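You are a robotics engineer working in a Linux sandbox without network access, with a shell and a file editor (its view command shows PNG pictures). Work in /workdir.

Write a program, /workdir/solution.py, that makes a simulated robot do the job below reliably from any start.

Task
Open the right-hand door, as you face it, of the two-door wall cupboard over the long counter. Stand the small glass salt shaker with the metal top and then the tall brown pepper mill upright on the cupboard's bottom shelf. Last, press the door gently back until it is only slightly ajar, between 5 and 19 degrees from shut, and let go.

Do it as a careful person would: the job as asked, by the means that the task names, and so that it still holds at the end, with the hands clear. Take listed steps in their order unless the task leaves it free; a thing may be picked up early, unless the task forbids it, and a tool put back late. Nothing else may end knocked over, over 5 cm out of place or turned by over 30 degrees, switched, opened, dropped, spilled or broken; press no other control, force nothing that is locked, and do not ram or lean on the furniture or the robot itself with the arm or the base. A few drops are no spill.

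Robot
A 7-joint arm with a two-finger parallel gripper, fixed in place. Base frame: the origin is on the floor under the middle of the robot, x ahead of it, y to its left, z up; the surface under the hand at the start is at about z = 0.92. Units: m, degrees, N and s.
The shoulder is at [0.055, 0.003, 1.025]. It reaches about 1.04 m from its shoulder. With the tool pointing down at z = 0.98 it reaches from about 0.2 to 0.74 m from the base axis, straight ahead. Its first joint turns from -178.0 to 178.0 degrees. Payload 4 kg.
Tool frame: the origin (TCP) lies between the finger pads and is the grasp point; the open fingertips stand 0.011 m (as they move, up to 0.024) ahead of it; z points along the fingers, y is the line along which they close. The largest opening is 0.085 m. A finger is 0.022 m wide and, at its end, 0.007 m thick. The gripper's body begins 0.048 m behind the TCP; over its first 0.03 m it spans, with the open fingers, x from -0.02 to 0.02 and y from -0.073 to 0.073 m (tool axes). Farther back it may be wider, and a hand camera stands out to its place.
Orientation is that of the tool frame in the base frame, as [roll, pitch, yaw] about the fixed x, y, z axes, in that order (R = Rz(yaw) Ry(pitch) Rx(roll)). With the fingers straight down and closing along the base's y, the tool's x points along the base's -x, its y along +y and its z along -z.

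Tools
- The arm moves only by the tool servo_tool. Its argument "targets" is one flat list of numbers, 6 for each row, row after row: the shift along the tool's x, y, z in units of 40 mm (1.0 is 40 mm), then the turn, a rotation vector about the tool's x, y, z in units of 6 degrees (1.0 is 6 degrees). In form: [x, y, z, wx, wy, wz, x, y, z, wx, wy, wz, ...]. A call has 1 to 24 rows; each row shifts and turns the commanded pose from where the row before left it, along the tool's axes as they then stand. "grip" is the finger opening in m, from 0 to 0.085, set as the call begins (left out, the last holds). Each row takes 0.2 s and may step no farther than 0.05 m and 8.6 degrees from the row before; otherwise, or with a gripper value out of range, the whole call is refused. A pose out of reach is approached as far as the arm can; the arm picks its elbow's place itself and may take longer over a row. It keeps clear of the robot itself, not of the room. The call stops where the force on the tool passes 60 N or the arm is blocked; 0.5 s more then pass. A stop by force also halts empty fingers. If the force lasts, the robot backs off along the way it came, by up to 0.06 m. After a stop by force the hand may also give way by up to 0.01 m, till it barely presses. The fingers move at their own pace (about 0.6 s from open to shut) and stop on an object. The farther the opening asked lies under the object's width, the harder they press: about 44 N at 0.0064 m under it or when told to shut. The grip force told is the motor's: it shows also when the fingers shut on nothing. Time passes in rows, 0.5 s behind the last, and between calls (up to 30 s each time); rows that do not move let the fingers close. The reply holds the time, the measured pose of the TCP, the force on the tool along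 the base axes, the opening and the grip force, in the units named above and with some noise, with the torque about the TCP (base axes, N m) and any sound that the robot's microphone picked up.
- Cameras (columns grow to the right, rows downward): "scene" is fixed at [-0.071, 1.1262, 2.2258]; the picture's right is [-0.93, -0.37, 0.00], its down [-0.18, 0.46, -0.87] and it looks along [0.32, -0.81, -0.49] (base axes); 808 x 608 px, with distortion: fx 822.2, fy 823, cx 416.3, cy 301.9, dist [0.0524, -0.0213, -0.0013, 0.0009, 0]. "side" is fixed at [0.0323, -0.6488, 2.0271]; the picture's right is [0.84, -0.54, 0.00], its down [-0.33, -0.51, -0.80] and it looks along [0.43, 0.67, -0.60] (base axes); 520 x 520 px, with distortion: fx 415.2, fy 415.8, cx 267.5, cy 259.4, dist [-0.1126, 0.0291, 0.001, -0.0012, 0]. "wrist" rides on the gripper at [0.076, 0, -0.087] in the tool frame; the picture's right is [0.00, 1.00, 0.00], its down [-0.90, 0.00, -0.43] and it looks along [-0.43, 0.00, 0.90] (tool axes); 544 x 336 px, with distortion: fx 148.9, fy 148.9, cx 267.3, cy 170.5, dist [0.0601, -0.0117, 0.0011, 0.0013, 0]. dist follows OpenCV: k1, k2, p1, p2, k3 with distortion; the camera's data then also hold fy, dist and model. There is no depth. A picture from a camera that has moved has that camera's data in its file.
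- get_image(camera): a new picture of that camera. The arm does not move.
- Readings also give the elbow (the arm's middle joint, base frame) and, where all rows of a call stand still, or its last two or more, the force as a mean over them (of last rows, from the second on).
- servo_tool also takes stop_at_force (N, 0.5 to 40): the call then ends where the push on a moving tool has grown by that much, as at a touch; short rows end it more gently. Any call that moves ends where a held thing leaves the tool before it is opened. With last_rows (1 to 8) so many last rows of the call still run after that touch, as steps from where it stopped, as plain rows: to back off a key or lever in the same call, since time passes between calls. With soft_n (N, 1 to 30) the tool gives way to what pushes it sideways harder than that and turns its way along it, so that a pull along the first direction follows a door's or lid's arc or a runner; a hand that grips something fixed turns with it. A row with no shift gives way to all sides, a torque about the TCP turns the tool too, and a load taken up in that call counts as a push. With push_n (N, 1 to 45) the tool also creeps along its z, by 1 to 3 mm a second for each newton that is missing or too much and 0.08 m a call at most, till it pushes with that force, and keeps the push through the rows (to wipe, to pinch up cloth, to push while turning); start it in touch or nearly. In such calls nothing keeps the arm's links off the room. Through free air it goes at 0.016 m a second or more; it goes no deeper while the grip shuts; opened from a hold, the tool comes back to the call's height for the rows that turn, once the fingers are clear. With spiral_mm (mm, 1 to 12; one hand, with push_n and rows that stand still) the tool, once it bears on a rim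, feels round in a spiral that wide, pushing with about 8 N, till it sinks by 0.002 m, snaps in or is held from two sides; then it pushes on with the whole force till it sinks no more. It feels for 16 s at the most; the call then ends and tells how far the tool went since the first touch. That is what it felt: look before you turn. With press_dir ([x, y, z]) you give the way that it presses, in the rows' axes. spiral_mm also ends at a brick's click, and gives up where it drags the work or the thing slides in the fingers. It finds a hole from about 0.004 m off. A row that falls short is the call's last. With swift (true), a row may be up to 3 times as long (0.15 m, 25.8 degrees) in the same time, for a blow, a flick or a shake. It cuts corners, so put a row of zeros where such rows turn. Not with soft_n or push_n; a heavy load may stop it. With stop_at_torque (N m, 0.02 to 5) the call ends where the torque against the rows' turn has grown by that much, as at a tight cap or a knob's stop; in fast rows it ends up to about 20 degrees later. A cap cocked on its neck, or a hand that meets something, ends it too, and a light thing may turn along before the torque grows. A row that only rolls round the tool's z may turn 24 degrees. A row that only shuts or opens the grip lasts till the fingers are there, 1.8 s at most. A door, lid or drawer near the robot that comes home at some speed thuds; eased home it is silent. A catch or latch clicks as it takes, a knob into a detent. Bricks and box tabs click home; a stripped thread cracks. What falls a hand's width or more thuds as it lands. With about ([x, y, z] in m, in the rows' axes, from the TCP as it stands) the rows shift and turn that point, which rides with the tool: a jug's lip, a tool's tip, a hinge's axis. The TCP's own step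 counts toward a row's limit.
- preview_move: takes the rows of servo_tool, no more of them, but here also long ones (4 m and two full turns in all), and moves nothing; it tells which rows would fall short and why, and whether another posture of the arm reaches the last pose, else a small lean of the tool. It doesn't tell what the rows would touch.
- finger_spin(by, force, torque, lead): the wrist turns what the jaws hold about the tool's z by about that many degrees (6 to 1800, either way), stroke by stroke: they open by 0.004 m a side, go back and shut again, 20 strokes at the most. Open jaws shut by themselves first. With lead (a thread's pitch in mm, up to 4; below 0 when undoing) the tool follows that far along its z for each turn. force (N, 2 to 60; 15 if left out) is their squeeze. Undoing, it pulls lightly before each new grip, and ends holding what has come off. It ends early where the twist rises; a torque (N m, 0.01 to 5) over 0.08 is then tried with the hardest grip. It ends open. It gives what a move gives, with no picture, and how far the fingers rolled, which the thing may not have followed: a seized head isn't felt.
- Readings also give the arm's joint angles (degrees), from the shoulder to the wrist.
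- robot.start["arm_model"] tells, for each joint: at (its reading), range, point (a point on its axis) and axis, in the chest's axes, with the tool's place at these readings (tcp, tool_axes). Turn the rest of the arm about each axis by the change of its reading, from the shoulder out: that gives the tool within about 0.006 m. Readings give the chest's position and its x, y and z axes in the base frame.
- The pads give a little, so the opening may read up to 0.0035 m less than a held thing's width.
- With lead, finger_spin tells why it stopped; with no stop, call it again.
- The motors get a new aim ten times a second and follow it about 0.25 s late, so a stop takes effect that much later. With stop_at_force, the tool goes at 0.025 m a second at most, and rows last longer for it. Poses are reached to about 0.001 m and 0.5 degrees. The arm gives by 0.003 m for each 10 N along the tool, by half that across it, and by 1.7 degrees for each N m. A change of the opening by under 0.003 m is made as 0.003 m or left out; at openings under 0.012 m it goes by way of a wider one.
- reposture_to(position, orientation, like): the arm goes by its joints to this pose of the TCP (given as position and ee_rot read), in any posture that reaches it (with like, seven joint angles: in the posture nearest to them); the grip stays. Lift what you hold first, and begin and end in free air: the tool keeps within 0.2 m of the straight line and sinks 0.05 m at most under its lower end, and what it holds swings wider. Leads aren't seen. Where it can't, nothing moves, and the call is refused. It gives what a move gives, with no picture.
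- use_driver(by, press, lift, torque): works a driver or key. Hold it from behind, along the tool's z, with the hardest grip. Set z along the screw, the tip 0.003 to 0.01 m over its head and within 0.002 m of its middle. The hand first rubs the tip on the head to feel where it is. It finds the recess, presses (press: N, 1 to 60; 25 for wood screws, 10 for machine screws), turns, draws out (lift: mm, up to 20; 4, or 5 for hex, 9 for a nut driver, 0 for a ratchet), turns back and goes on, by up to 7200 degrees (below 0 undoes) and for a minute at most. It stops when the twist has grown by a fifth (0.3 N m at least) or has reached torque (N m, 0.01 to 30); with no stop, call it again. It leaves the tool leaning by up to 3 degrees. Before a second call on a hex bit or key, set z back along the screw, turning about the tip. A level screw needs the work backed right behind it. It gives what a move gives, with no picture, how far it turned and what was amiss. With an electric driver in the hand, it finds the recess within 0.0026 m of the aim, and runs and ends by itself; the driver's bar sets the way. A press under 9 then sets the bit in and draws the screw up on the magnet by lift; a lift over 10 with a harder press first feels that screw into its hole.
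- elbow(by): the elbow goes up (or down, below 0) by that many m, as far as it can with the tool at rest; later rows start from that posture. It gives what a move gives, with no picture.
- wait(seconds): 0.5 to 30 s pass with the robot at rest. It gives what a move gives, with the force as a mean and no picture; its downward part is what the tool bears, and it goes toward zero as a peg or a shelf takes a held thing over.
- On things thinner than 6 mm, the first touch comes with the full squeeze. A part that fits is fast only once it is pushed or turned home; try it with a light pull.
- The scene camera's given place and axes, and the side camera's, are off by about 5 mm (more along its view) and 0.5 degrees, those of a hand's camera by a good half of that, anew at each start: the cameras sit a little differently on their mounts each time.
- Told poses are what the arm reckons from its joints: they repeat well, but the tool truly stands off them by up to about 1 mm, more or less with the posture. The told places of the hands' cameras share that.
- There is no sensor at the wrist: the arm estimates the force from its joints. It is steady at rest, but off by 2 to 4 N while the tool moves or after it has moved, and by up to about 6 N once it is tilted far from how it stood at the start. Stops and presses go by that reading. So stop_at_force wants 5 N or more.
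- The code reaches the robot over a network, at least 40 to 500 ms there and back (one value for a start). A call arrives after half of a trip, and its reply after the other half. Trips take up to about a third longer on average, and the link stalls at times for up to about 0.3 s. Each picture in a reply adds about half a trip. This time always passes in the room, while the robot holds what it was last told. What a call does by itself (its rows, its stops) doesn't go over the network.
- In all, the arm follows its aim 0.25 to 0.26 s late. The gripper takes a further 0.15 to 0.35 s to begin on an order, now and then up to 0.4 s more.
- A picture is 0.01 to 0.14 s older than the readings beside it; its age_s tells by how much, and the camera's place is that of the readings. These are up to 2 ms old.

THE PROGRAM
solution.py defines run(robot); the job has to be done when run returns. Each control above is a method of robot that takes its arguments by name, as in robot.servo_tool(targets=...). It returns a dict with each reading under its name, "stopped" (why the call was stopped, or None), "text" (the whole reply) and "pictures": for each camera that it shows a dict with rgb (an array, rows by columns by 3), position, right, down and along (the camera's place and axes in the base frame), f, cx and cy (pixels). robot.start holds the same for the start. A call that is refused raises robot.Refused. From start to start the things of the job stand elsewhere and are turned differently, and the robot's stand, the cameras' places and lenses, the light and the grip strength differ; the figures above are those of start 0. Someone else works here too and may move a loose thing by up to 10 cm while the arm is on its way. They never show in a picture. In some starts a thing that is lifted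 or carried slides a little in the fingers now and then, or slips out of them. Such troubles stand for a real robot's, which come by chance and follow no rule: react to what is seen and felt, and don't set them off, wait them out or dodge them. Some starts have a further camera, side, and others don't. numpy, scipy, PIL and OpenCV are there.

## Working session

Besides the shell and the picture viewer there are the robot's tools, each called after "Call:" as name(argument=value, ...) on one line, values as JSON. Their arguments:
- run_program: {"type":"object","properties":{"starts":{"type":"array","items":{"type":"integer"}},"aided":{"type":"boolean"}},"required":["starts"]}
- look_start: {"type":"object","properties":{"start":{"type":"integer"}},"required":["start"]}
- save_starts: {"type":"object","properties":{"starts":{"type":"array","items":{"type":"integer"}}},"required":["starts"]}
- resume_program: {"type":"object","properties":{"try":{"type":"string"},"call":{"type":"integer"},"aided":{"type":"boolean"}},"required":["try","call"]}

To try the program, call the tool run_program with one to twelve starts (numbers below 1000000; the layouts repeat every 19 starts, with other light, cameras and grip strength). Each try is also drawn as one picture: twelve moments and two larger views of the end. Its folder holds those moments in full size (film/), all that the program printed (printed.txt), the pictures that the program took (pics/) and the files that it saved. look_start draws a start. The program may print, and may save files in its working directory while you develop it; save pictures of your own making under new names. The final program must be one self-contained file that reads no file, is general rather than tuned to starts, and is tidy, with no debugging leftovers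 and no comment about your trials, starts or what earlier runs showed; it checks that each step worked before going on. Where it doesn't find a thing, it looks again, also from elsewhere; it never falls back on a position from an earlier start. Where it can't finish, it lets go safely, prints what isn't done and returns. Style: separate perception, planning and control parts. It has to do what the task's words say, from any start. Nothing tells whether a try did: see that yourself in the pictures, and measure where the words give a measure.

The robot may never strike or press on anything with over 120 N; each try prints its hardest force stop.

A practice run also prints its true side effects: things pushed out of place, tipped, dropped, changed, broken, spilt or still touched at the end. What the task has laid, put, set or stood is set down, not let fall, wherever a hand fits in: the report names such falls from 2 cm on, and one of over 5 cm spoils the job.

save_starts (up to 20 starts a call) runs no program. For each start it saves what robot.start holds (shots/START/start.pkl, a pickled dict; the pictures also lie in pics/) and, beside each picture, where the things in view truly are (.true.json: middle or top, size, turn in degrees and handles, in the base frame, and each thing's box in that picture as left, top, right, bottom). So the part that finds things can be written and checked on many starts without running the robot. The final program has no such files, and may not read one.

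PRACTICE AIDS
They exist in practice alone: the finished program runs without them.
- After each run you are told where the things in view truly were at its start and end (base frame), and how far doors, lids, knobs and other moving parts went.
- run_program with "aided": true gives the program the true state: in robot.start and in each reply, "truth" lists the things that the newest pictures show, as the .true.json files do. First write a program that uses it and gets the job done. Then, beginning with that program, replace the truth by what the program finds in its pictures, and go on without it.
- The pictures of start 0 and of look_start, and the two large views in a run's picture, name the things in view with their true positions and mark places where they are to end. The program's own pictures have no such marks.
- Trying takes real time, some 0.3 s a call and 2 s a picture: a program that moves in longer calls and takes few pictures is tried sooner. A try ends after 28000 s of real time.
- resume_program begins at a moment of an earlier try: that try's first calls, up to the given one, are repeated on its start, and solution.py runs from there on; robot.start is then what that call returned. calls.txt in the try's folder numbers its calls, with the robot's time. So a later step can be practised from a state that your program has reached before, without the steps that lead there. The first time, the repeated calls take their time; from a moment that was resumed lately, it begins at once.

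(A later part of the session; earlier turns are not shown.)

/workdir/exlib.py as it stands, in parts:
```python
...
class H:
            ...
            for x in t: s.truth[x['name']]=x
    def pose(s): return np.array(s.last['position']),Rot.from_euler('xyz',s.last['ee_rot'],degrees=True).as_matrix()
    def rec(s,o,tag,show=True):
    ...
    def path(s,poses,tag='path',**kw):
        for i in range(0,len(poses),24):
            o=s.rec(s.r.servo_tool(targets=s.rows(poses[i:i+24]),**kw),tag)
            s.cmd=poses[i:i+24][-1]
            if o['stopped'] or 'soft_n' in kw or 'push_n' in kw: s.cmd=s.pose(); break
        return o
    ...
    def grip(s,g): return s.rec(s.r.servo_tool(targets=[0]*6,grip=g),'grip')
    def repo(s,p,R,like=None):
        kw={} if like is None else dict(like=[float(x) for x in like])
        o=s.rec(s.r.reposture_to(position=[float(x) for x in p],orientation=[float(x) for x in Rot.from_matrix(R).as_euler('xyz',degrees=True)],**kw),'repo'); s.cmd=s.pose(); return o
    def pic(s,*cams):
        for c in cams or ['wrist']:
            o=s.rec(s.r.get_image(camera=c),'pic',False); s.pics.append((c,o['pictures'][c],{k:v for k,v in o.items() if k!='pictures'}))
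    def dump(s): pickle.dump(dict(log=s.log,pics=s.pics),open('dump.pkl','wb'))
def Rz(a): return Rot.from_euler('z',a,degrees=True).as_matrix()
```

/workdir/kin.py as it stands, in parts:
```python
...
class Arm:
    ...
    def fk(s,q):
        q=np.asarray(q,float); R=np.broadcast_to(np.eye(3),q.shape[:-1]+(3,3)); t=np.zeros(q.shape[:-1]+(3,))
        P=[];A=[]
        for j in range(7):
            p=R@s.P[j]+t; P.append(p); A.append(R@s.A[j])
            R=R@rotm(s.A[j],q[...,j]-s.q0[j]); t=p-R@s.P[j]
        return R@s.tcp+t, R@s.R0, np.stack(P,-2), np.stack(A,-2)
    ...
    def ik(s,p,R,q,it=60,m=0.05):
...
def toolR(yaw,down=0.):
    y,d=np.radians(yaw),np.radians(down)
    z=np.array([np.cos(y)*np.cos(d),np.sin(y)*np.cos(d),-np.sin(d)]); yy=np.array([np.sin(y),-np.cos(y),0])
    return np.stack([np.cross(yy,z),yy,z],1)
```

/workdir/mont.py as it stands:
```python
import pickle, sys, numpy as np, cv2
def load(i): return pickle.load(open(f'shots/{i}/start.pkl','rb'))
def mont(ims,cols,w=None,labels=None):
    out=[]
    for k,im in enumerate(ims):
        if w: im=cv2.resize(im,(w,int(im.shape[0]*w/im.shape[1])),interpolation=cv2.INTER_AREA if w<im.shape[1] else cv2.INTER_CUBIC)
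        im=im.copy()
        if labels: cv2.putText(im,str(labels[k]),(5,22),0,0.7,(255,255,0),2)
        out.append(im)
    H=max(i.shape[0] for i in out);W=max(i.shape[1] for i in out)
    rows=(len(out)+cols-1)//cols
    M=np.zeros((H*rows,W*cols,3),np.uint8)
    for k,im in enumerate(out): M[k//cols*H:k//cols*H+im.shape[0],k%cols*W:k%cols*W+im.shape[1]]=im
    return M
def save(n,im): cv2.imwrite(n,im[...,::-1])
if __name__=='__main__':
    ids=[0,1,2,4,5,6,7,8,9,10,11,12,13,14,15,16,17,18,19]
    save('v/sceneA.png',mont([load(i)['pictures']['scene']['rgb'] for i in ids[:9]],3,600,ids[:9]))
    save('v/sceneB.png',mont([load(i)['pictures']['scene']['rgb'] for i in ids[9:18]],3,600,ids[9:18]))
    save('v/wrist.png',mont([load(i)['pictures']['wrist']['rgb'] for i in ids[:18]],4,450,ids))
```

View /workdir/runs/003_start0/film.png

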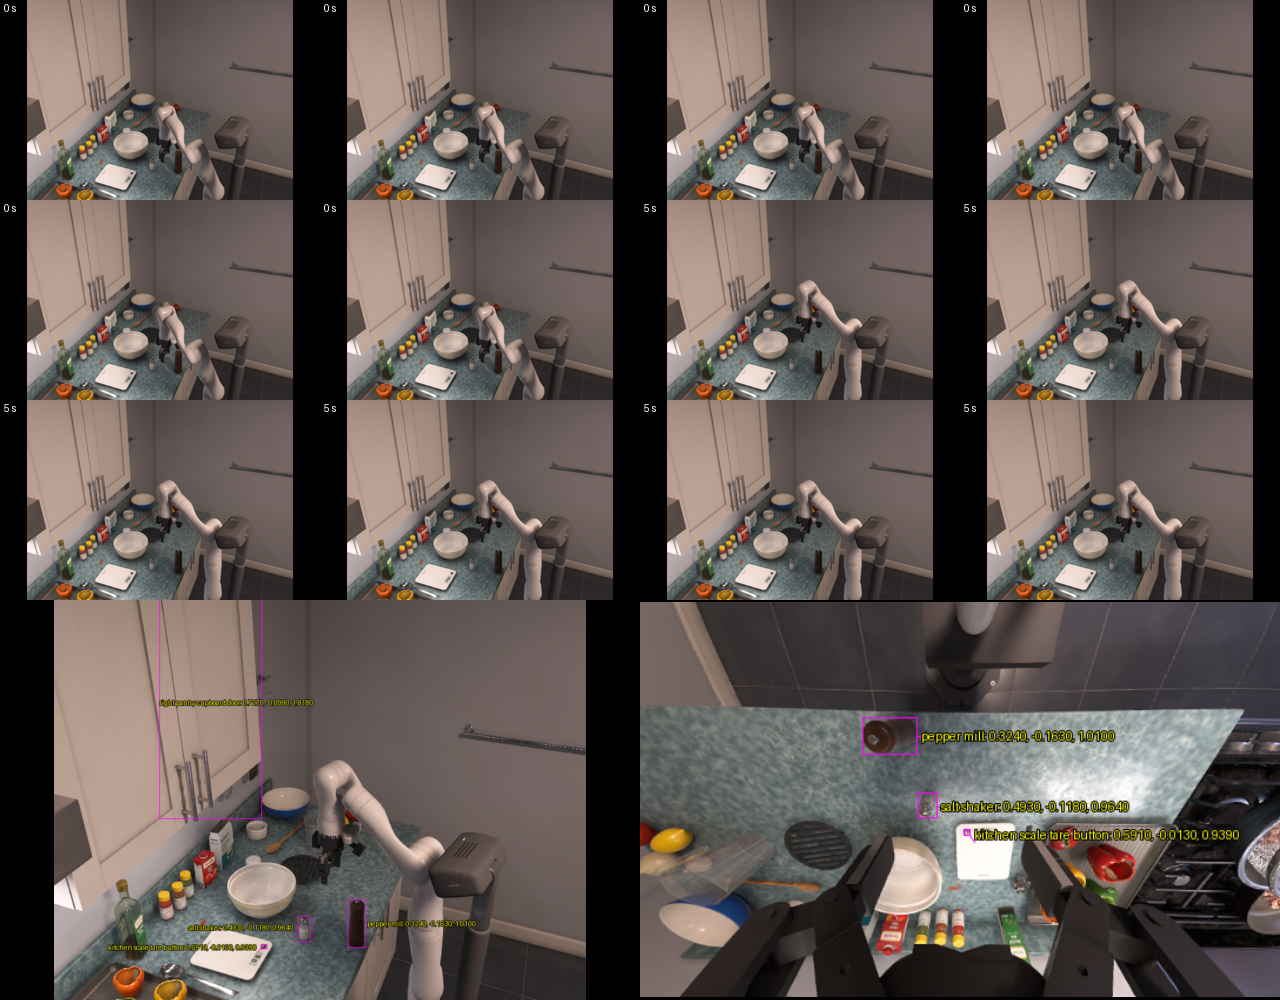

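```bash
cd /workdir; cat > cam.py <<'E'
import numpy as np, cv2, json, glob, pickle
from mont import load, mont, save
def proj(c,X):
    X=np.asarray(X,float); d=X-c['position']; z=d@c['along']; x=d@c['right']/z; y=d@c['down']/z
    k1,k2,p1,p2,k3=c['dist']; r2=x*x+y*y; g=1+k1*r2+k2*r2**2+k3*r2**3
    u=c['f']*(x*g+2*p1*x*y+p2*(r2+2*x*x))+c['cx']; v=c['fy']*(y*g+p1*(r2+2*y*y)+2*p2*x*y)+c['cy']
    bad=(z<0.01)|(r2>((c['rgb'].shape[1]**2+c['rgb'].shape[0]**2)/4/c['f']**2*1.25))
    return np.where(bad[...,None],np.nan,np.stack([u,v],-1))
def ray(c,uv):
    K=np.array([[c['f'],0,c['cx']],[0,c['fy'],c['cy']],[0,0,1]])
    n=cv2.undistortPointsIter(np.array(uv,float).reshape(-1,1,2),K,np.array(c['dist'],float),None,None,(3,50,1e-9))[:,0]
    d=n[:,:1]*c['right']+n[:,1:]*c['down']+c['along']; d/=np.linalg.norm(d,axis=1)[:,None]
    return d if np.ndim(uv)>1 else d[0]
def tri(obs):
    A=np.zeros((3,3));b=np.zeros(3)
    for c,uv in obs:
        d=ray(c,uv); M=np.eye(3)-np.outer(d,d); A+=M; b+=M@c['position']
    X=np.linalg.solve(A,b); return X,[np.linalg.norm(proj(c,X)-uv) for c,uv in obs]
def truth(i):
    T={}
    for f in glob.glob(f'shots/{i}/pics/*.true.json'):
        for t in json.load(open(f))['things']: T[t['name']]=t
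    return T
def kframe(d):
    piv=np.array(d['pivot']); h=np.array(d['handles'][0])-piv
    yaw=np.arctan2(h[1],h[0])-np.arctan2(0.362,-0.038)-np.radians(d['now']); yaw=np.radians(np.round(np.degrees(yaw)/5)*5) if d['now']==0 else yaw
    return np.array([piv[0],piv[1],yaw])
def k2b(K,X):
    X=np.asarray(X,float);c,s=np.cos(K[2]),np.sin(K[2])
    return np.stack([K[0]+c*X[...,0]-s*X[...,1],K[1]+s*X[...,0]+c*X[...,1],X[...,2]],-1)
def b2k(K,X):
    X=np.asarray(X,float);c,s=np.cos(K[2]),np.sin(K[2]);x=X[...,0]-K[0];y=X[...,1]-K[1]
    return np.stack([c*x+s*y,-s*x+c*y,X[...,2]],-1)
def warp(c,X):
    uv=np.nan_to_num(proj(c,X),nan=-10).astype(np.float32)
    return cv2.remap(c['rgb'],uv[...,0],uv[...,1],cv2.INTER_CUBIC)
def line(im,c,a,b,col=(0,255,0),s=1):
    uv=proj(c,np.linspace(a,b,20)); uv=uv[np.isfinite(uv[:,0])]
    if len(uv)>1: cv2.polylines(im,[((uv*s+(s-1)/2)*16).astype(np.int32)],False,col,1,cv2.LINE_AA,4)
def box(im,c,lo,hi,f=lambda x:x,col=(0,255,0),s=1):
    import itertools
    V=np.array(list(itertools.product(*zip(lo,hi))))
    for i in range(8):
        for j in range(i):
            if (V[i]!=V[j]).sum()==1: line(im,c,f(V[i]),f(V[j]),col,s)
def grid(im,xs,ys,step=0.1,col=(255,255,0)):
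    im=im.copy()
    for v in np.arange(np.ceil(min(xs)/step),np.floor(max(xs)/step)+1)*step:
        i=int(np.argmin(abs(xs-v))); im[:12,i]=col; im[::10,i]=col; cv2.putText(im,'%.2f'%v,(i+2,22),0,0.38,col,1)
    for v in np.arange(np.ceil(min(ys)/step),np.floor(max(ys)/step)+1)*step:
        i=int(np.argmin(abs(ys-v))); im[i,:12]=col; im[i,::10]=col; cv2.putText(im,'%.2f'%v,(2,i-2),0,0.38,col,1)
    return im
E
cat > t2.py <<'E'
from cam import *
ids=[0,1,2,4,5,6,7,8,9,10,11,12,13,14,15,16,17,18,19]
ys=np.arange(1.1,-0.9,-0.002); xs=np.arange(0.4,-0.55,-0.002)
Y,X=np.meshgrid(ys,xs); top=[]; front=[]
y2=np.arange(1.0,-0.2,-0.0015); z2=np.arange(2.25,1.3,-0.0015); Y2,Z2=np.meshgrid(y2,z2)
for i in ids:
    s=load(i);K=kframe(truth(i)['right pantry cupboard door'])
    for n in ['scene','side']:
        c=s['pictures'][n]
        for L,P in [(top,np.stack([X,Y,0*X+0.92],-1)),(front,np.stack([0*Y2,Y2,Z2],-1))]:
            w=warp(c,k2b(K,P)); L.append(w)
    T=truth(i); print(i,K.round(3),b2k(K,[0.06,0,0]).round(2),b2k(K,T['salt shaker']['centre']).round(3),b2k(K,T['pepper mill']['centre']).round(3))
def med(L):
    L=np.array(L); m=L.sum(-1)==0
    out=np.zeros(L.shape[1:],np.uint8)
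    for r in range(0,L.shape[1],50):
        a=L[:,r:r+50].astype(np.float32); a[m[:,r:r+50]]=np.nan; out[r:r+50]=np.nan_to_num(np.nanmedian(a,0))
    return out
save('v/a.png',mont([grid(med(top),ys,xs),grid(med(front),y2,z2)],1))
E
python3 t2.py 2>/dev/null
```

```text
0 [ 0.718 -0.298 -0.   ] [-0.66  0.3   0.  ] [-0.225  0.18   0.964] [-0.394  0.135  1.01 ]
1 [ 0.718 -0.098 -0.   ] [-0.66  0.1   0.  ] [-0.346  0.174  0.964] [-0.2    0.033  1.01 ]
2 [ 0.718 -0.098 -0.   ] [-0.66  0.1   0.  ] [-0.268  0.2    0.964] [-0.249 -0.058  1.01 ]
4 [ 0.668 -0.148  0.   ] [-0.61  0.15  0.  ] [-0.296  0.437  0.964] [-0.397  0.104  1.01 ]
5 [0.618 0.002 0.   ] [-0.56 -0.    0.  ] [-0.366  0.118  0.964] [-0.392  0.013  1.01 ]
6 [ 0.718 -0.098 -0.   ] [-0.66  0.1   0.  ] [-0.411  0.15   0.964] [-0.317  0.015  1.01 ]
7 [ 0.618 -0.398  0.   ] [-0.56  0.4   0.  ] [-0.331  0.456  0.964] [-0.218  0.038  1.01 ]
8 [ 0.618 -0.198  0.   ] [-0.56  0.2   0.  ] [-0.224  0.313  0.964] [-0.285  0.009  1.01 ]
9 [ 0.668 -0.548  0.   ] [-0.61  0.55  0.  ] [-0.407  0.127  0.964] [-0.273 -0.066  1.01 ]
10 [ 0.618 -0.098  0.   ] [-0.56  0.1   0.  ] [-0.246  0.35   0.964] [-0.325  0.112  1.01 ]
11 [ 0.618 -0.198  0.   ] [-0.56  0.2   0.  ] [-0.279  0.536  0.964] [-0.258  0.327  1.01 ]
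12 [ 0.718  0.102 -0.   ] [-0.66 -0.1   0.  ] [-0.378  0.373  0.964] [-0.202  0.147  1.01 ]
13 [0.789 0.155 0.785] [-0.63  0.41  0.  ] [-0.219  0.105  0.964] [-0.407  0.148  1.01 ]
14 [ 0.618 -0.198  0.   ] [-0.56  0.2   0.  ] [-0.395  0.188  0.964] [-0.353  0.067  1.01 ]
15 [ 0.668 -0.148  0.   ] [-0.61  0.15  0.  ] [-0.341  0.352  0.964] [-0.345  0.057  1.01 ]
16 [ 0.568 -0.048 -0.   ] [-0.51  0.05  0.  ] [-0.329 -0.017  0.964] [-0.381 -0.089  1.01 ]
17 [ 0.618 -0.298  0.   ] [-0.56  0.3   0.  ] [-0.32   0.053  0.964] [-0.318 -0.191  1.01 ]
18 [0.789 0.226 0.785] [-0.68  0.36  0.  ] [-0.337  0.002  0.964] [-0.307  0.093  1.01 ]
19 [ 0.718 -0.298 -0.   ] [-0.66  0.3   0.  ] [-0.225  0.18   0.964] [-0.394  0.135  1.01 ]
```

View /workdir/v/a.png

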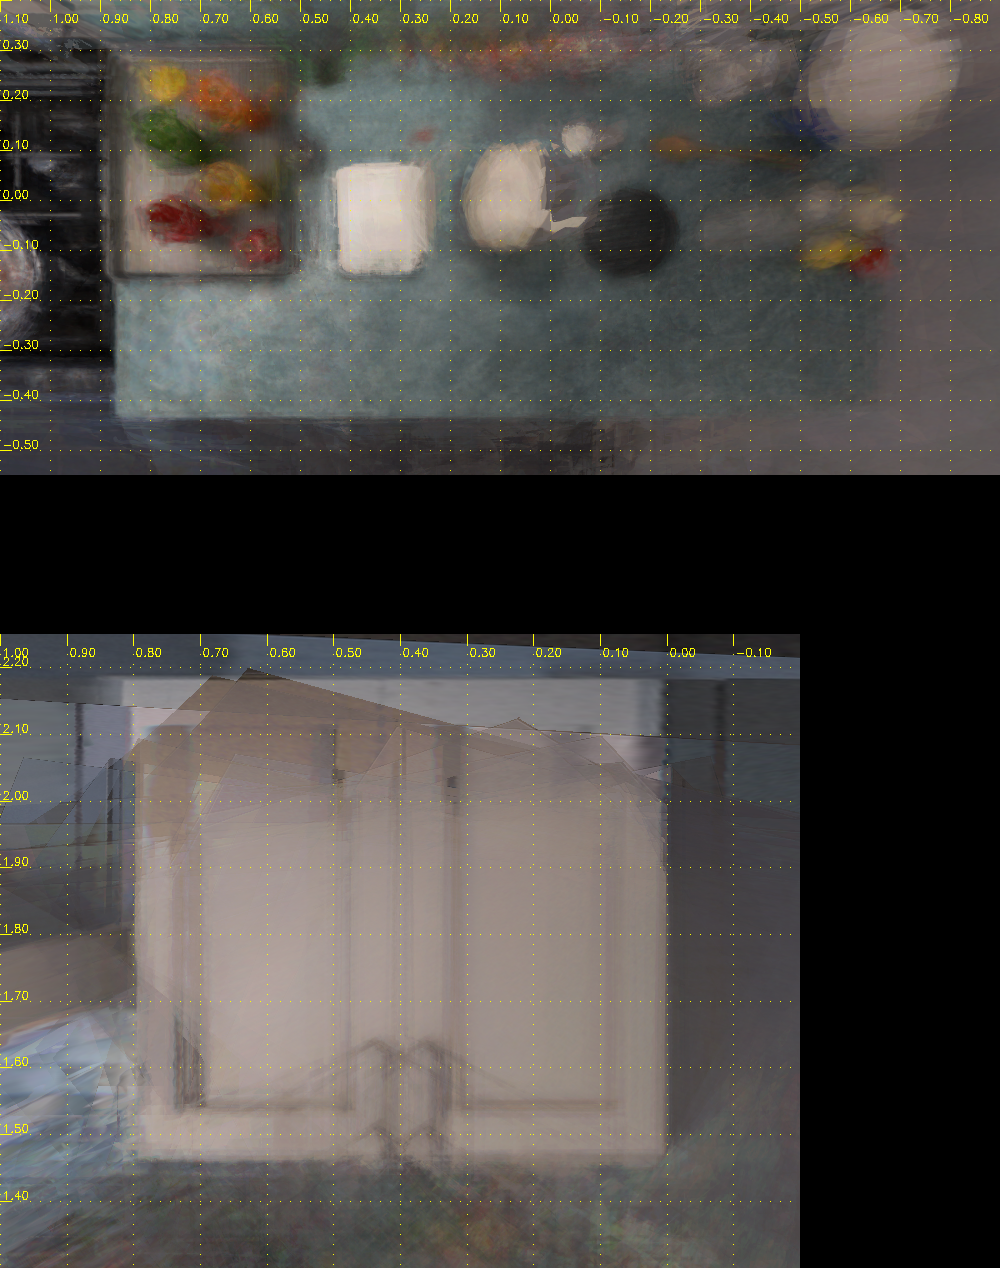

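```bash
cd /workdir; cat > t3.py <<'E'
from cam import *
k=808/600
P=lambda i,n='scene':load(i)['pictures'][n]
# LED on head
print(tri([(P(0),np.array([462,269])*k),(P(7),np.array([75,1155-902])*k),(P(5),np.array([1069-600,632-451])*k),(P(13),np.array([219,547-451])*k)]))
print(tri([(P(4),np.array([445,890-451])*k),(P(7),np.array([152,1298-902])*k),(P(9),np.array([1325-1200,1272-902])*k),(P(11),np.array([1046-600,440])*k)]))
ims=[]
for i,n in [(5,'scene'),(11,'scene'),(9,'scene'),(13,'scene'),(7,'scene'),(11,'side')]:
    c=P(i,n); im=cv2.resize(c['rgb'],None,fx=2,fy=2,interpolation=cv2.INTER_CUBIC)
    im=(255*(im/255.)**0.6).astype(np.uint8)
    box(im,c,[-0.20,0.08,1.49],[-0.06,0.32,1.63],s=2)
    box(im,c,[-0.18,0.17,0.75],[-0.12,0.23,1.49],s=2,col=(255,0,0))
    u,v=proj(c,[-0.13,0.2,1.25])*2; u=int(np.clip(u-250,0,im.shape[1]-500));v=int(np.clip(v-350,0,im.shape[0]-700))
    ims.append(im[v:v+700,u:u+500])
save('v/a.png',mont(ims,3))
E
python3 t3.py
```

```text
(array([0.01376432, 0.12811419, 1.57464268]), [np.float64(9.572660885881481), np.float64(21.9343563670613), np.float64(5.187626961328163), np.float64(17.59683443392526)])
(array([-0.05705734,  0.15904248,  0.74047642]), [np.float64(2.993485254246461), np.float64(7.939851648114216), np.float64(5.145432773323564), np.float64(5.496298085845924)])
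```

View /workdir/v/a.png

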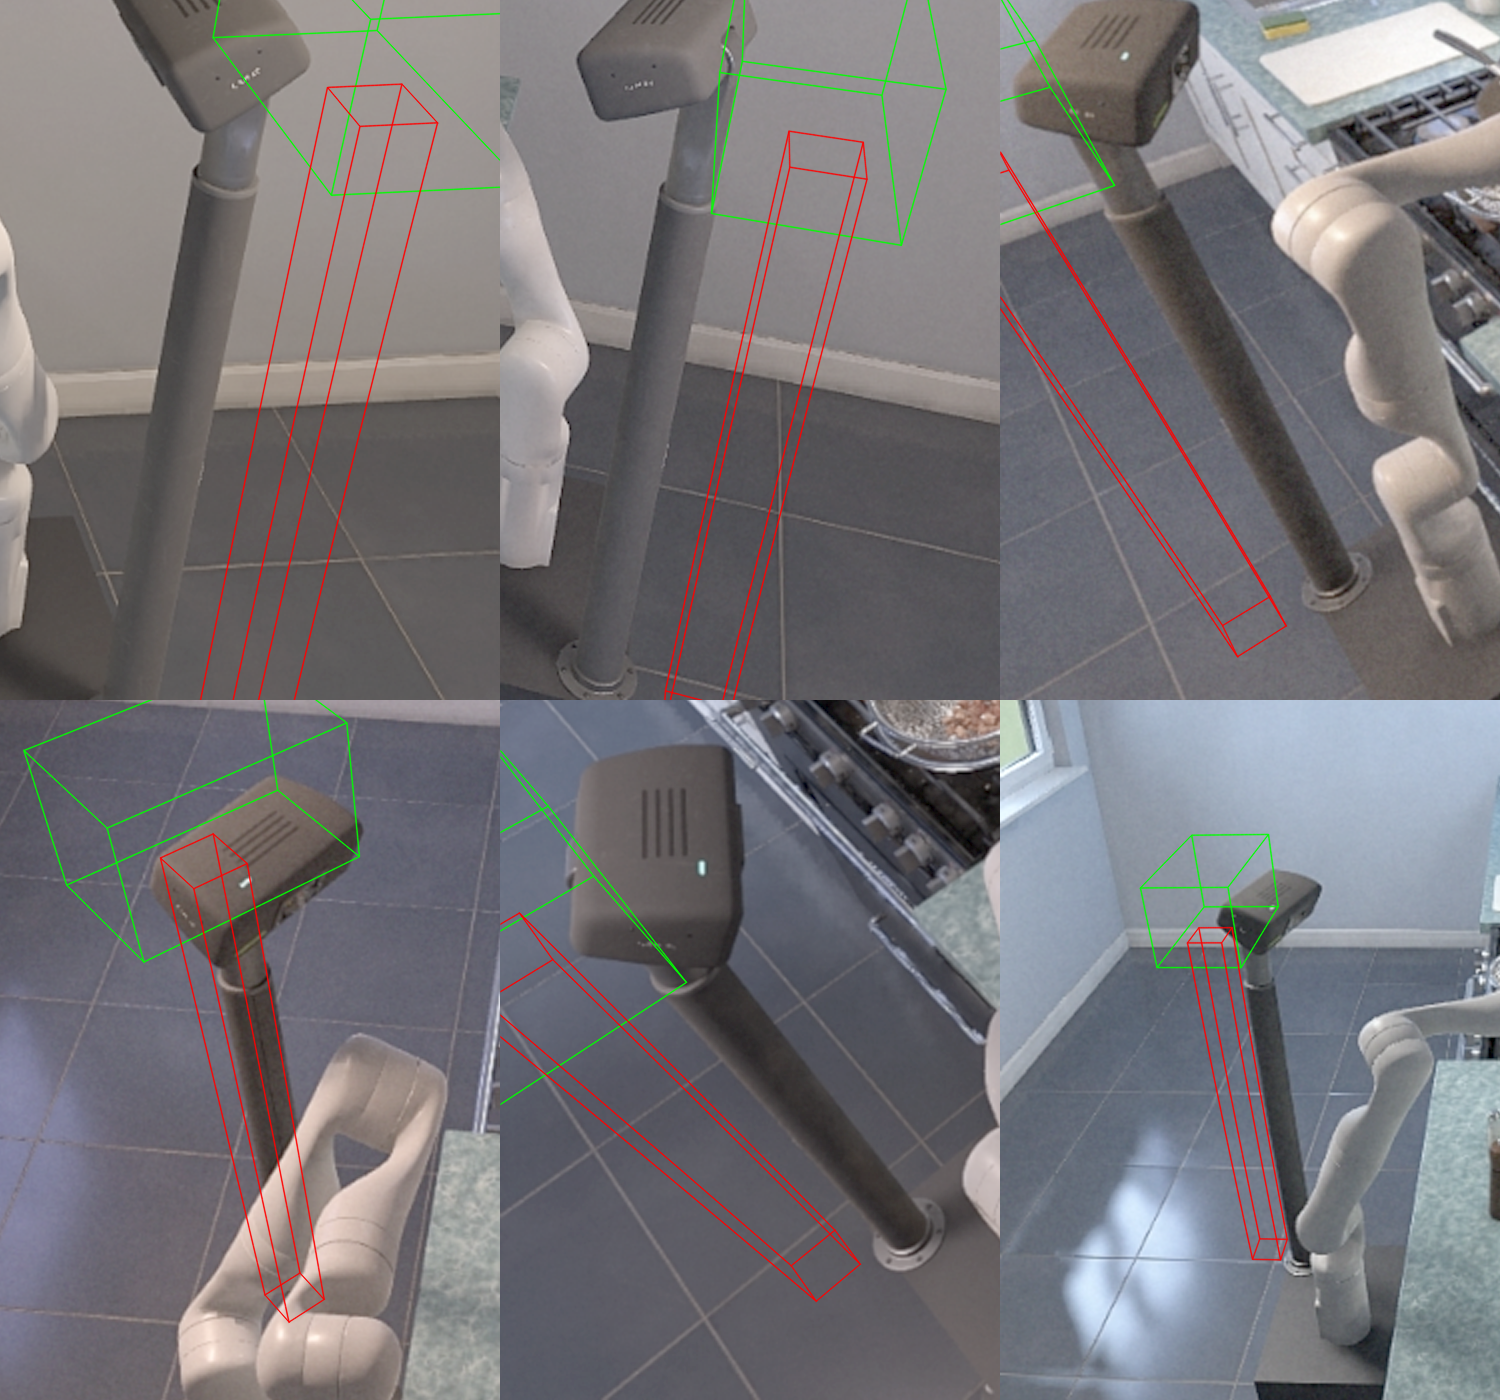

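```bash
cd /workdir; cat > t3.py <<'E'
from cam import *
P=lambda i,n='scene':load(i)['pictures'][n]
ims=[]
for i,n in [(5,'scene'),(11,'scene'),(9,'scene'),(13,'scene'),(7,'scene'),(11,'side'),(13,'side'),(18,'side'),(12,'scene'),(12,'side')]:
    c=P(i,n); im=cv2.resize(c['rgb'],None,fx=1,fy=1,interpolation=cv2.INTER_CUBIC)
    im=(255*(im/255.)**0.6).astype(np.uint8)
    box(im,c,[-0.09,0.06,1.47],[0.04,0.26,1.60],s=1)
    box(im,c,[-0.09,0.13,0.74],[-0.03,0.19,1.49],s=1,col=(255,0,0))
    u,v=proj(c,[-0.03,0.16,1.4]); u=int(np.clip(u-150,0,im.shape[1]-300));v=int(np.clip(v-150,0,im.shape[0]-400))
    ims.append(im[v:v+400,u:u+300])
save('v/a.png',mont(ims,5))
E
python3 t3.py
```

```text
(no output)
```

View /workdir/v/a.png

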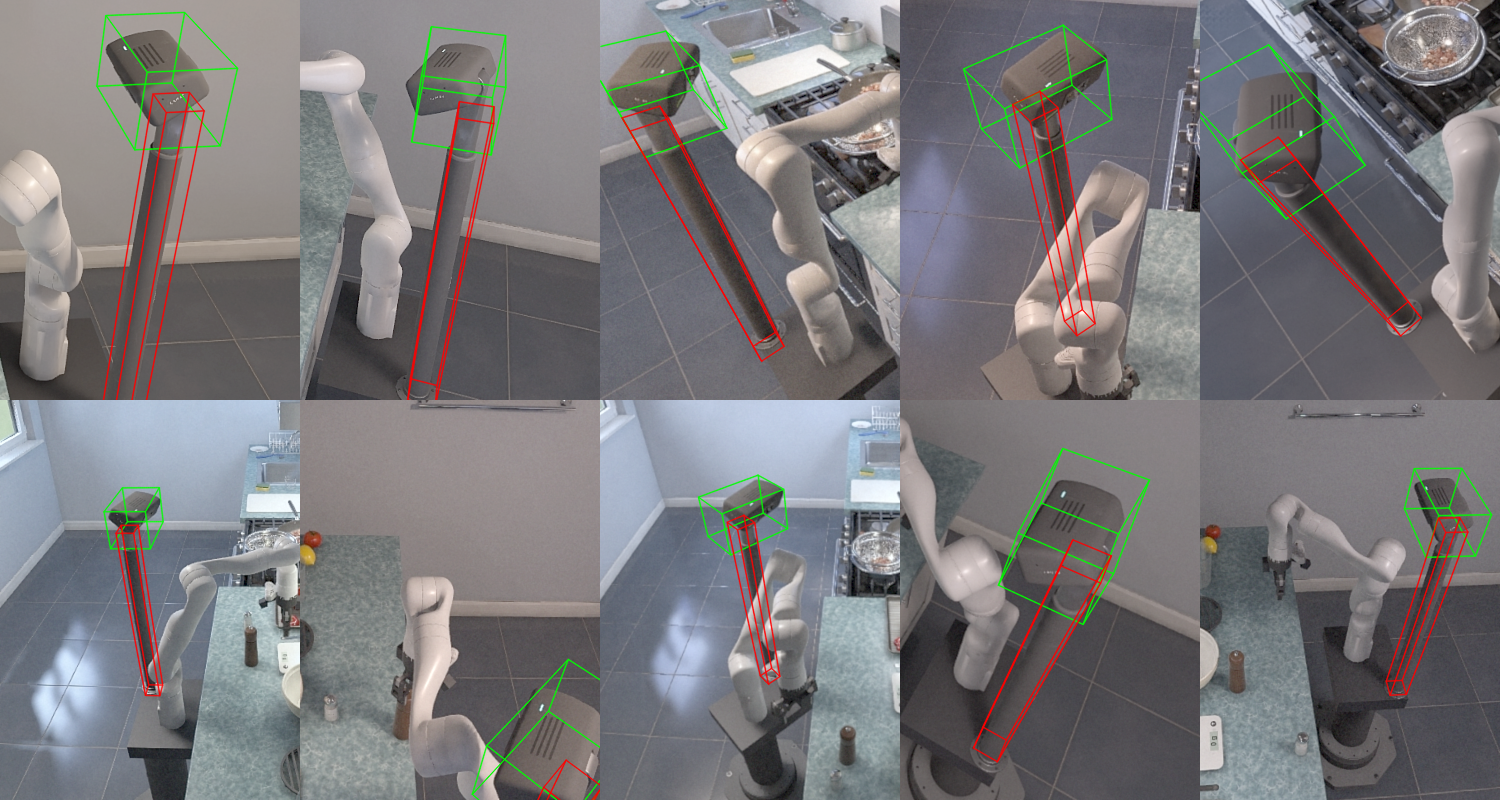

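```bash
cd /workdir; cat > exp0.py <<'E'
def hops(h,arm,q1,n):
    q0=np.radians(h.last['joint angles'])
    for k in range(1,n+1):
        q=q0+(q1-q0)*k/n; p,R,_,_=arm.fk(q); print('want',np.degrees(q).round(1),p)
        h.repo(p,R,np.degrees(q))
E
cat > ex1.py <<'E'
import warnings; warnings.simplefilter('ignore')
def run(robot):
    h=H(robot); arm=Arm(robot.start)
    try:
        d=h.truth['right pantry cupboard door']; piv=np.array(d['pivot']); hd=np.array(d['handles'][0])
        q,e=arm.ik(np.array([0.47,0.0,1.50]),toolR(0),np.radians([20,-20,10,95,0,25,0.]))
        hops(h,arm,q,3)
        h.pic('wrist','scene','side')
        h.line([0.48,0.064,1.57],toolR(0,-20)); h.pic()
        h.line([0.55,0.064,1.57],toolR(0)); h.pic()
        h.line([0.62,0.064,1.57],grip=0.045); h.pic()
        h.line([0.678,0.064,1.57],step=0.015); h.pic()
        h.grip(0.0); h.pic()
        for a0 in range(0,90,10):
            ps=[]
            for a in np.arange(a0+2,a0+10.1,2):
                p=piv+Rz(a)@(hd-piv); p[2]=1.57
                ps.append((p,toolR(a*0.2)))
            o=h.path(ps,'arc%d'%a0)
            h.pic()
            print(h.truth['right pantry cupboard door']['now'])
            if o['stopped']: break
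        h.pic('scene','side')
        h.grip(0.03)
        p,R=h.cmd
        h.line(p-R[:,2]*0.07); h.pic()
        h.line(h.cmd[0]+[0,0.25,0],toolR(0)); h.pic('wrist','scene')
        h.line([0.45,-0.08,1.6],toolR(0),grip=0.085); h.pic()
        h.line([0.60,-0.08,1.6],toolR(0)); h.pic()
        h.line([0.60,-0.0,1.6],toolR(0,-20)); h.pic('wrist','scene','side')
    finally: h.dump()
E
cat kin.py exlib.py exp0.py ex1.py > solution.py
cat > t4.py <<'E'
from kin import *
from mont import load
np.set_printoptions(precision=3,suppress=True,linewidth=200)
s=load(0);arm=Arm(s)
q,e=arm.ik(np.array([0.47,0.0,1.50]),toolR(0),np.radians([20,-20,10,95,0,25,0.])); print(np.degrees(q))
p,R,P,A=arm.fk(np.linspace(arm.q0,q,8)); print(np.c_[p,P[:,3],P[:,5]])
piv=np.array([0.718,-0.298,1.57]);hd=np.array([0.68,0.064,1.57])
for a in range(0,100,10):
    p=piv+Rot.from_euler('z',a,degrees=True).apply(hd-piv); q,e=arm.ik(p,toolR(a*.2),q); print(a,np.degrees(q).round(0),e.round(4),arm.fk(q)[2][[3,5]].ravel())
E
python3 t4.py
```

```text
[  4.836 -27.924   1.797  98.741   9.82   19.388  -8.429]
[[ 0.371 -0.046  1.129  0.141  0.166  1.403  0.371 -0.046  1.439]
 [ 0.391 -0.056  1.157  0.088  0.185  1.402  0.341  0.005  1.456]
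 [ 0.414 -0.06   1.201  0.032  0.187  1.401  0.301  0.041  1.472]
 [ 0.434 -0.055  1.258 -0.024  0.171  1.4    0.258  0.06   1.485]
 [ 0.45  -0.045  1.322 -0.073  0.14   1.399  0.217  0.063  1.495]
 [ 0.46  -0.031  1.387 -0.11   0.094  1.398  0.184  0.05   1.501]
 [ 0.466 -0.016  1.447 -0.132  0.038  1.398  0.164  0.027  1.503]
 [ 0.47  -0.     1.5   -0.136 -0.022  1.397  0.16  -0.     1.5  ]]
0 [ -9.   5. -24.  62.  34.  27. -29.] 0.0 [ 0.092 -0.011  1.444  0.37   0.064  1.57 ]
10 [-17.  -5. -22.  71.   8.  24.  -9.] 0.0 [0.022 0.005 1.444 0.308 0.041 1.57 ]
20 [-11. -13.  -8.  77. -16.  26.  13.] 0.0 [-0.034  0.012  1.435  0.25   0.007  1.57 ]
30 [ -2. -19.   6.  81. -27.  31.  26.] 0.0 [-0.079 -0.     1.422  0.196 -0.036  1.57 ]
40 [  5. -25.  18.  82. -32.  38.  34.] 0.0 [-0.112 -0.021  1.409  0.15  -0.088  1.57 ]
50 [ 12. -28.  30.  81. -35.  46.  41.] 0.0 [-0.131 -0.047  1.397  0.111 -0.148  1.57 ]
60 [ 20. -31.  43.  76. -36.  55.  46.] 0.0 [-0.135 -0.077  1.39   0.083 -0.214  1.57 ]
70 [ 30. -32.  57.  69. -36.  64.  50.] 0.0 [-0.125 -0.116  1.384  0.065 -0.285  1.57 ]
80 [ 44. -34.  71.  57. -35.  72.  51.] 0.0 [-0.1   -0.166  1.377  0.057 -0.358  1.57 ]
90 [ 61. -38.  83.  40. -30.  82.  49.] 0.0 [-0.053 -0.226  1.361  0.062 -0.432  1.57 ]
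```

```bash
cd /workdir; cat > plan0.py <<'E'
def sdbox(X,lo,hi):
    d=np.maximum(np.array(lo)-X,X-np.array(hi)); return np.linalg.norm(np.maximum(d,0),axis=-1)+np.minimum(d.max(-1),0)
def sdseg(X,a,b):
    a=np.array(a);b=np.array(b); ab=b-a; t=np.clip(((X-a)*ab).sum(-1)/(ab*ab).sum(-1),0,1); return np.linalg.norm(X-a-t[...,None]*ab,axis=-1)
TOOL=np.array([[0,0,-.26,.047],[0,0,-.21,.047],[0,0,-.16,.047],[0,0,-.11,.042],[0,.04,-.06,.033],[0,-.04,-.06,.033],[0,.05,-.01,.02],[0,-.05,-.01,.02],[.076,0,-.095,.03],[.06,0,-.16,.04]])
def spheres(arm,q):
    p,R,P,A=arm.fk(q); S,E,W=P[...,1:2,:],P[...,3:4,:],P[...,5:6,:]
    X=np.concatenate([S+np.array([.3,.55,.8,1])[:,None]*(E-S),E+np.array([.25,.5,.75,1])[:,None]*(W-E),p[...,None,:]+TOOL[:,:3]@R.swapaxes(-1,-2)],-2)
    return X,np.r_[.055,.055,.055,.06,.048,.048,.048,.055,TOOL[:,3]]
def clear(arm,q,K):
    X,r=spheres(arm,q); c,s=np.cos(K[2]),np.sin(K[2]);x=X[...,0]-K[0];y=X[...,1]-K[1]; Y=np.stack([c*x+s*y,-s*x+c*y,X[...,2]],-1)
    d=np.minimum.reduce([sdseg(X,[-.05,.16,.7],[-.05,.16,1.5])-.03,sdseg(X,[-.02,.11,1.545],[-.02,.21,1.545])-.075,sdbox(Y,[-.44,-1,0],[1,2,1.09]),sdbox(Y,[-.05,0,1.45],[.4,.8,2.2])])
    return (d-r).min(-1)
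def rrt(free,q0,q1,lim,rng):
    def ok(a,b): return free(np.linspace(a,b,int(np.abs(b-a).max()/0.04)+2)).all()
    if ok(q0,q1): return [q0,q1]
    best=None
    for _ in range(1500):
        m=np.clip((q0+q1)/2+rng.normal(0,0.7,7),lim[:,0]+.1,lim[:,1]-.1); L=np.linalg.norm(m-q0)+np.linalg.norm(m-q1)
        if (best is None or L<best[0]) and ok(q0,m) and ok(m,q1): best=(L,m)
    return [q0,best[1],q1]
E
cat > ex1.py <<'E'
import warnings; warnings.simplefilter('ignore')
def run(robot):
    h=H(robot); arm=Arm(robot.start)
    try:
        d=h.truth['right pantry cupboard door']; piv=np.array(d['pivot']); hd=np.array(d['handles'][0])
        q,e=arm.ik(np.array([0.47,0.0,1.50]),toolR(0),np.radians([60,-20,10,95,70,50,-50.]))
        for qq in rrt(lambda q:clear(arm,q,[piv[0],piv[1],0])>0.015,arm.q0,q,arm.lim,np.random.default_rng(0))[1:]: hops(h,arm,qq,2)
        h.pic('wrist','scene','side')
        h.line([0.48,0.064,1.57],toolR(0,-20)); h.pic()
        h.line([0.55,0.064,1.57],toolR(0)); h.pic()
        h.line([0.62,0.064,1.57],grip=0.045); h.pic()
        h.line([0.678,0.064,1.57],step=0.015); h.pic()
        h.grip(0.0); h.pic()
        for a0 in range(0,90,10):
            ps=[]
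            for a in np.arange(a0+2,a0+10.1,2):
                p=piv+Rz(a)@(hd-piv); p[2]=1.57
                ps.append((p,toolR(a*0.2)))
            o=h.path(ps,'arc%d'%a0)
            h.pic()
            print(h.truth['right pantry cupboard door']['now'])
            if o['stopped']: break
        h.pic('scene','side')
        h.grip(0.03)
        p,R=h.cmd
        h.line(p-R[:,2]*0.07); h.pic()
        h.line(h.cmd[0]+[0,0.15,0],toolR(20)); h.pic('wrist','scene')
        h.line([0.45,-0.08,1.6],toolR(10),grip=0.085); h.pic()
        h.line([0.60,-0.08,1.6],toolR(0)); h.pic()
        h.line([0.60,-0.0,1.6],toolR(0,-20)); h.pic('wrist','scene','side')
    finally: h.dump()
E
cat kin.py exlib.py exp0.py plan0.py ex1.py > solution.py
cat kin.py plan0.py > t4.py; cat >> t4.py <<'E'
from mont import load
np.set_printoptions(precision=3,suppress=True,linewidth=200)
s=load(0);arm=Arm(s);piv=np.array([0.718,-0.298,1.57])
q,e=arm.ik(np.array([0.47,0.0,1.50]),toolR(0),np.radians([60,-20,10,95,70,50,-50.])); print(np.degrees(q))
print(clear(arm,np.array([arm.q0,q]),[piv[0],piv[1],0]))
print(np.degrees(rrt(lambda q:clear(arm,q,[piv[0],piv[1],0])>0.015,arm.q0,q,arm.lim,np.random.default_rng(0))))
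E
time python3 t4.py
```

```text
[ 56.2   -32.467  15.708  99.075  74.383  44.325 -57.331]
[0.029 0.086]Traceback (most recent call last):
  File "/workdir/t4.py", line 63, in <module>
    print(np.degrees(rrt(lambda q:clear(arm,q,[piv[0],piv[1],0])>0.015,arm.q0,q,arm.lim,np.random.default_rng(0))))
                     ~~~^^^^^^^^^^^^^^^^^^^^^^^^^^^^^^^^^^^^^^^^^^^^^^^^^^^^^^^^^^^^^^^^^^^^^^^^^^^^^^^^^^^^^^^^^
  File "/workdir/t4.py", line 57, in rrt
    return [q0,best[1],q1]
               ~~~~^^^
TypeError: 'NoneType' object is not subscriptable

real	0m1.073s
user	0m1.193s
sys	0m0.048s
```

```bash
cd /workdir; python3 - <<'E'
s=open('plan0.py').read()
s=s[:s.index('def rrt')]+'''def rrt(free,q0,q1,lim,rng):
    def reach(a,b):
        Q=np.linspace(a,b,int(np.abs(b-a).max()/0.04)+2); f=free(Q)
        return (b,True) if f.all() else (Q[max(0,np.argmin(f)-3)],False)
    if reach(q0,q1)[1]: return [q0,q1]
    T=[([q0],[-1]),([q1],[-1])]
    for it in range(3000):
        A,B=T[it%2],T[1-it%2]; m=rng.uniform(lim[:,0]+.1,lim[:,1]-.1)
        i=int(np.argmin(np.linalg.norm(np.array(A[0])-m,axis=1))); d=m-A[0][i]
        n,_=reach(A[0][i],A[0][i]+d*min(1,1.0/np.linalg.norm(d)))
        if np.allclose(n,A[0][i]): continue
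        A[0].append(n);A[1].append(i)
        j=int(np.argmin(np.linalg.norm(np.array(B[0])-n,axis=1))); n2,ok=reach(B[0][j],n); B[0].append(n2);B[1].append(j)
        if ok: break
    else: return None
    def tr(t):
        i=len(t[0])-1;o=[]
        while i>=0:o.append(t[0][i]);i=t[1][i]
        return o
    P=tr(T[0])[::-1]+tr(T[1])[1:]
    for _ in range(200):
        if len(P)<3: break
        i,j=sorted(rng.choice(len(P)-1,2,replace=False)); a=P[i]+rng.random()*(P[i+1]-P[i]); b=P[j]+rng.random()*(P[j+1]-P[j])
        if reach(a,b)[1]: P=P[:i+1]+[a,b]+P[j+1:]
    out=[P[0]];i=0
    while i<len(P)-1:
        i=next((j for j in range(len(P)-1,i,-1) if reach(P[i],P[j])[1]),i+1); out.append(P[i])
    return out
'''
open('plan0.py','w').write(s)
E
cat kin.py exlib.py exp0.py plan0.py ex1.py > solution.py
cat kin.py plan0.py > t4.py; cat >> t4.py <<'E'
from mont import load
np.set_printoptions(precision=3,suppress=True,linewidth=200)
s=load(0);arm=Arm(s);piv=np.array([0.718,-0.298,1.57])
q,e=arm.ik(np.array([0.47,0.0,1.50]),toolR(0),np.radians([60,-20,10,95,70,50,-50.])); print(np.degrees(q))
print(np.degrees(rrt(lambda q:clear(arm,q,[piv[0],piv[1],0])>0.015,arm.q0,q,arm.lim,np.random.default_rng(0))))
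E
time python3 t4.py
```

```text
[ 56.2   -32.467  15.708  99.075  74.383  44.325 -57.331]
[[-119.16   -25.25   -73.68    89.8    -24.42    97.04  -136.11 ]
 [-114.778   -4.119  -78.19    74.939  -17.634   57.287  -68.001]
 [ -72.983   21.324  -97.538   58.424  -48.807    7.311   14.496]
 [ -55.953   17.675  -93.925   62.188  -53.013    9.619    9.694]
 [  31.937  -13.306  -14.107   91.611   26.399   29.739  -27.852]
 [  56.2    -32.467   15.708   99.075   74.383   44.325  -57.331]]
real	0m0.572s
user	0m0.718s
sys	0m0.040s
```

Call:
run_program(starts=[0], aided=true)

```text
start 0: the program ran to its end; ended at 59 s after 57 calls; force stops 0; side effects: none; picture: runs/004_start0/film.png
truly, at the start (base frame, m): right pantry cupboard door middle [0.727, -0.099, 1.818], turned to 0.0 degrees (shut 0.0, open 108.0); salt shaker middle [0.493, -0.118, 0.964], turned -49.0 degrees; pepper mill middle [0.324, -0.163, 1.01], turned -75.0 degrees; kitchen scale tare button middle [0.591, -0.013, 0.939], slid to -0.0 (shut 0.0, open 0.002); kitchen scale middle [0.675, 0.045, 0.929], turned -88.0 degrees; stoneware mixing bowl middle [0.69, -0.2, 0.977], turned -90.0 degrees
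truly, at the end (base frame, m): right pantry cupboard door middle [0.519, -0.29, 1.818], turned to 89.9 degrees (shut 0.0, open 108.0); salt shaker middle [0.493, -0.118, 0.964], turned -49.0 degrees; bottom pantry cupboard shelf top [0.89, 0.1, 1.478], turned -90.0 degrees; pepper mill middle [0.324, -0.163, 1.01], turned -75.0 degrees; can of tomatoes middle [0.83, -0.07, 1.767], turned -84.0 degrees; left pantry cupboard door middle [0.727, 0.299, 1.818], turned to 0.0 degrees (shut 0.0, open 108.0); mustard jar middle [0.94, -0.2, 1.755], turned -90.0 degrees; lid middle [0.94, -0.2, 1.795], turned -90.0 degrees
truly, parts that move: right pantry cupboard door turns from 0 (shut) to 108 (open) degrees: 0 at the start, 0 to 89.9 on the way, 89.9 at the end; kitchen scale tare button slides from 0 (shut) to 2 (open) mm: -0 at the start, -0 to -0 on the way, -0 at the end; left pantry cupboard door turns from 0 (shut) to 108 (open) degrees: 0 at the start, 0 to 0 on the way, 0 at the end
-8.6, 41.1, 72.4, 43.0, 28.7, -33.2] None []
9.5
arc10 t 33.6 [0.5578, 0.0294, 1.5708] [88.8, -90.0, 95.7] F [-1.9, -2.0, -2.5] T [0.35, -0.73, 0.06] gap 0.0115 44.0 q [60.1, -18.7, 31.4, 78.1, 50.0, 33.9, -33.9] None []
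19.5
arc20 t 35.3 [0.5027, -0.0036, 1.5708] [-56.7, -90.0, -116.7] F [-2.1, 0.3, -0.2] T [-0.02, -0.41, -0.11] gap 0.0115 43.8 q [58.5, -27.5, 25.7, 81.6, 49.9, 38.6, -29.7] None []
29.7
arc30 t 37.0 [0.4558, -0.0438, 1.5708] [-16.0, -90.0, -155.7] F [-3.7, 2.7, -3.0] T [0.06, -0.52, -0.17] gap 0.0113 43.9 q [60.4, -35.6, 23.0, 82.2, 49.3, 44.7, -24.1] None []
39.5
arc40 t 38.7 [0.4145, -0.0938, 1.5704] [-177.4, -90.0, 7.9] F [-2.9, 5.1, -1.7] T [0.22, -0.63, -0.19] gap 0.0115 43.2 q [62.5, -43.2, 21.7, 80.4, 46.5, 51.0, -15.7] None []
49.7
arc50 t 40.3 [0.3839, -0.149, 1.5707] [11.4, -90.0, -179.1] F [-5.3, 3.4, -0.4] T [0.12, -0.4, -0.11] gap 0.0115 43.4 q [65.5, -49.1, 21.1, 75.6, 45.3, 58.4, -7.8] None []
59.7
arc60 t 42.0 [0.3631, -0.2093, 1.5707] [3.4, -89.9, -169.0] F [-2.8, 2.8, -0.5] T [0.3, -0.49, -0.27] gap 0.0113 43.9 q [68.6, -53.0, 21.8, 67.7, 42.9, 66.0, 1.7] None []
69.8
arc70 t 43.7 [0.3528, -0.2718, 1.5706] [-143.5, -90.0, -20.1] F [-3.8, 2.4, 1.0] T [0.1, -0.32, -0.13] gap 0.0115 43.8 q [73.3, -54.7, 22.5, 55.9, 42.6, 75.0, 11.1] None []
79.7
arc80 t 45.3 [0.354, -0.3345, 1.5706] [-142.2, -90.0, -19.6] F [-5.5, 2.0, 1.1] T [0.22, -0.25, -0.19] gap 0.0115 44.1 q [78.8, -53.4, 25.2, 39.0, 41.8, 84.5, 22.4] None []
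89.7
grip t 47.6 [0.3543, -0.3364, 1.5707] [3.9, -90.0, -165.6] F [-3.3, 2.4, -3.0] T [0.08, -0.29, -0.45] gap 0.0299 0.1 q [79.0, -53.3, 25.2, 38.5, 41.8, 84.7, 22.7] None []
line t 48.8 [0.289, -0.3559, 1.5709] [30.2, -89.8, 168.1] F [-3.5, -0.2, -1.6] T [0.03, -0.27, -0.25] gap 0.0299 0.0 q [74.2, -52.0, 22.8, 30.0, 39.1, 93.4, 26.2] None []
line t 50.4 [0.2889, -0.207, 1.5703] [14.5, -90.0, -174.6] F [-1.7, 0.7, -2.9] T [0.09, -0.41, -0.18] gap 0.0299 0.0 q [65.0, -55.3, 15.8, 62.7, 36.3, 75.7, 5.5] None []
line t 52.6 [0.4501, -0.0796, 1.6006] [0.0, -90.0, -169.8] F [-3.3, 0.4, -3.9] T [-0.04, -0.7, -0.2] gap 0.0851 0.0 q [65.0, -36.6, 26.5, 72.8, 43.4, 50.1, -13.0] None []
line t 54.3 [0.5991, -0.08, 1.6002] [-132.7, -90.0, -47.2] F [-3.4, -0.4, -4.3] T [-0.23, -0.6, -0.24] gap 0.0851 0.0 q [79.2, -21.0, 55.5, 65.7, 43.3, 36.7, -18.1] None []
line t 58.3 [0.5998, 0.0001, 1.6004] [0.5, -70.0, 179.6] F [-4.6, 0.4, -3.9] T [-0.06, -0.52, -0.24] gap 0.0851 0.1 q [6.4, -8.5, 5.3, 88.7, -4.0, -10.3, 5.2] None []
```

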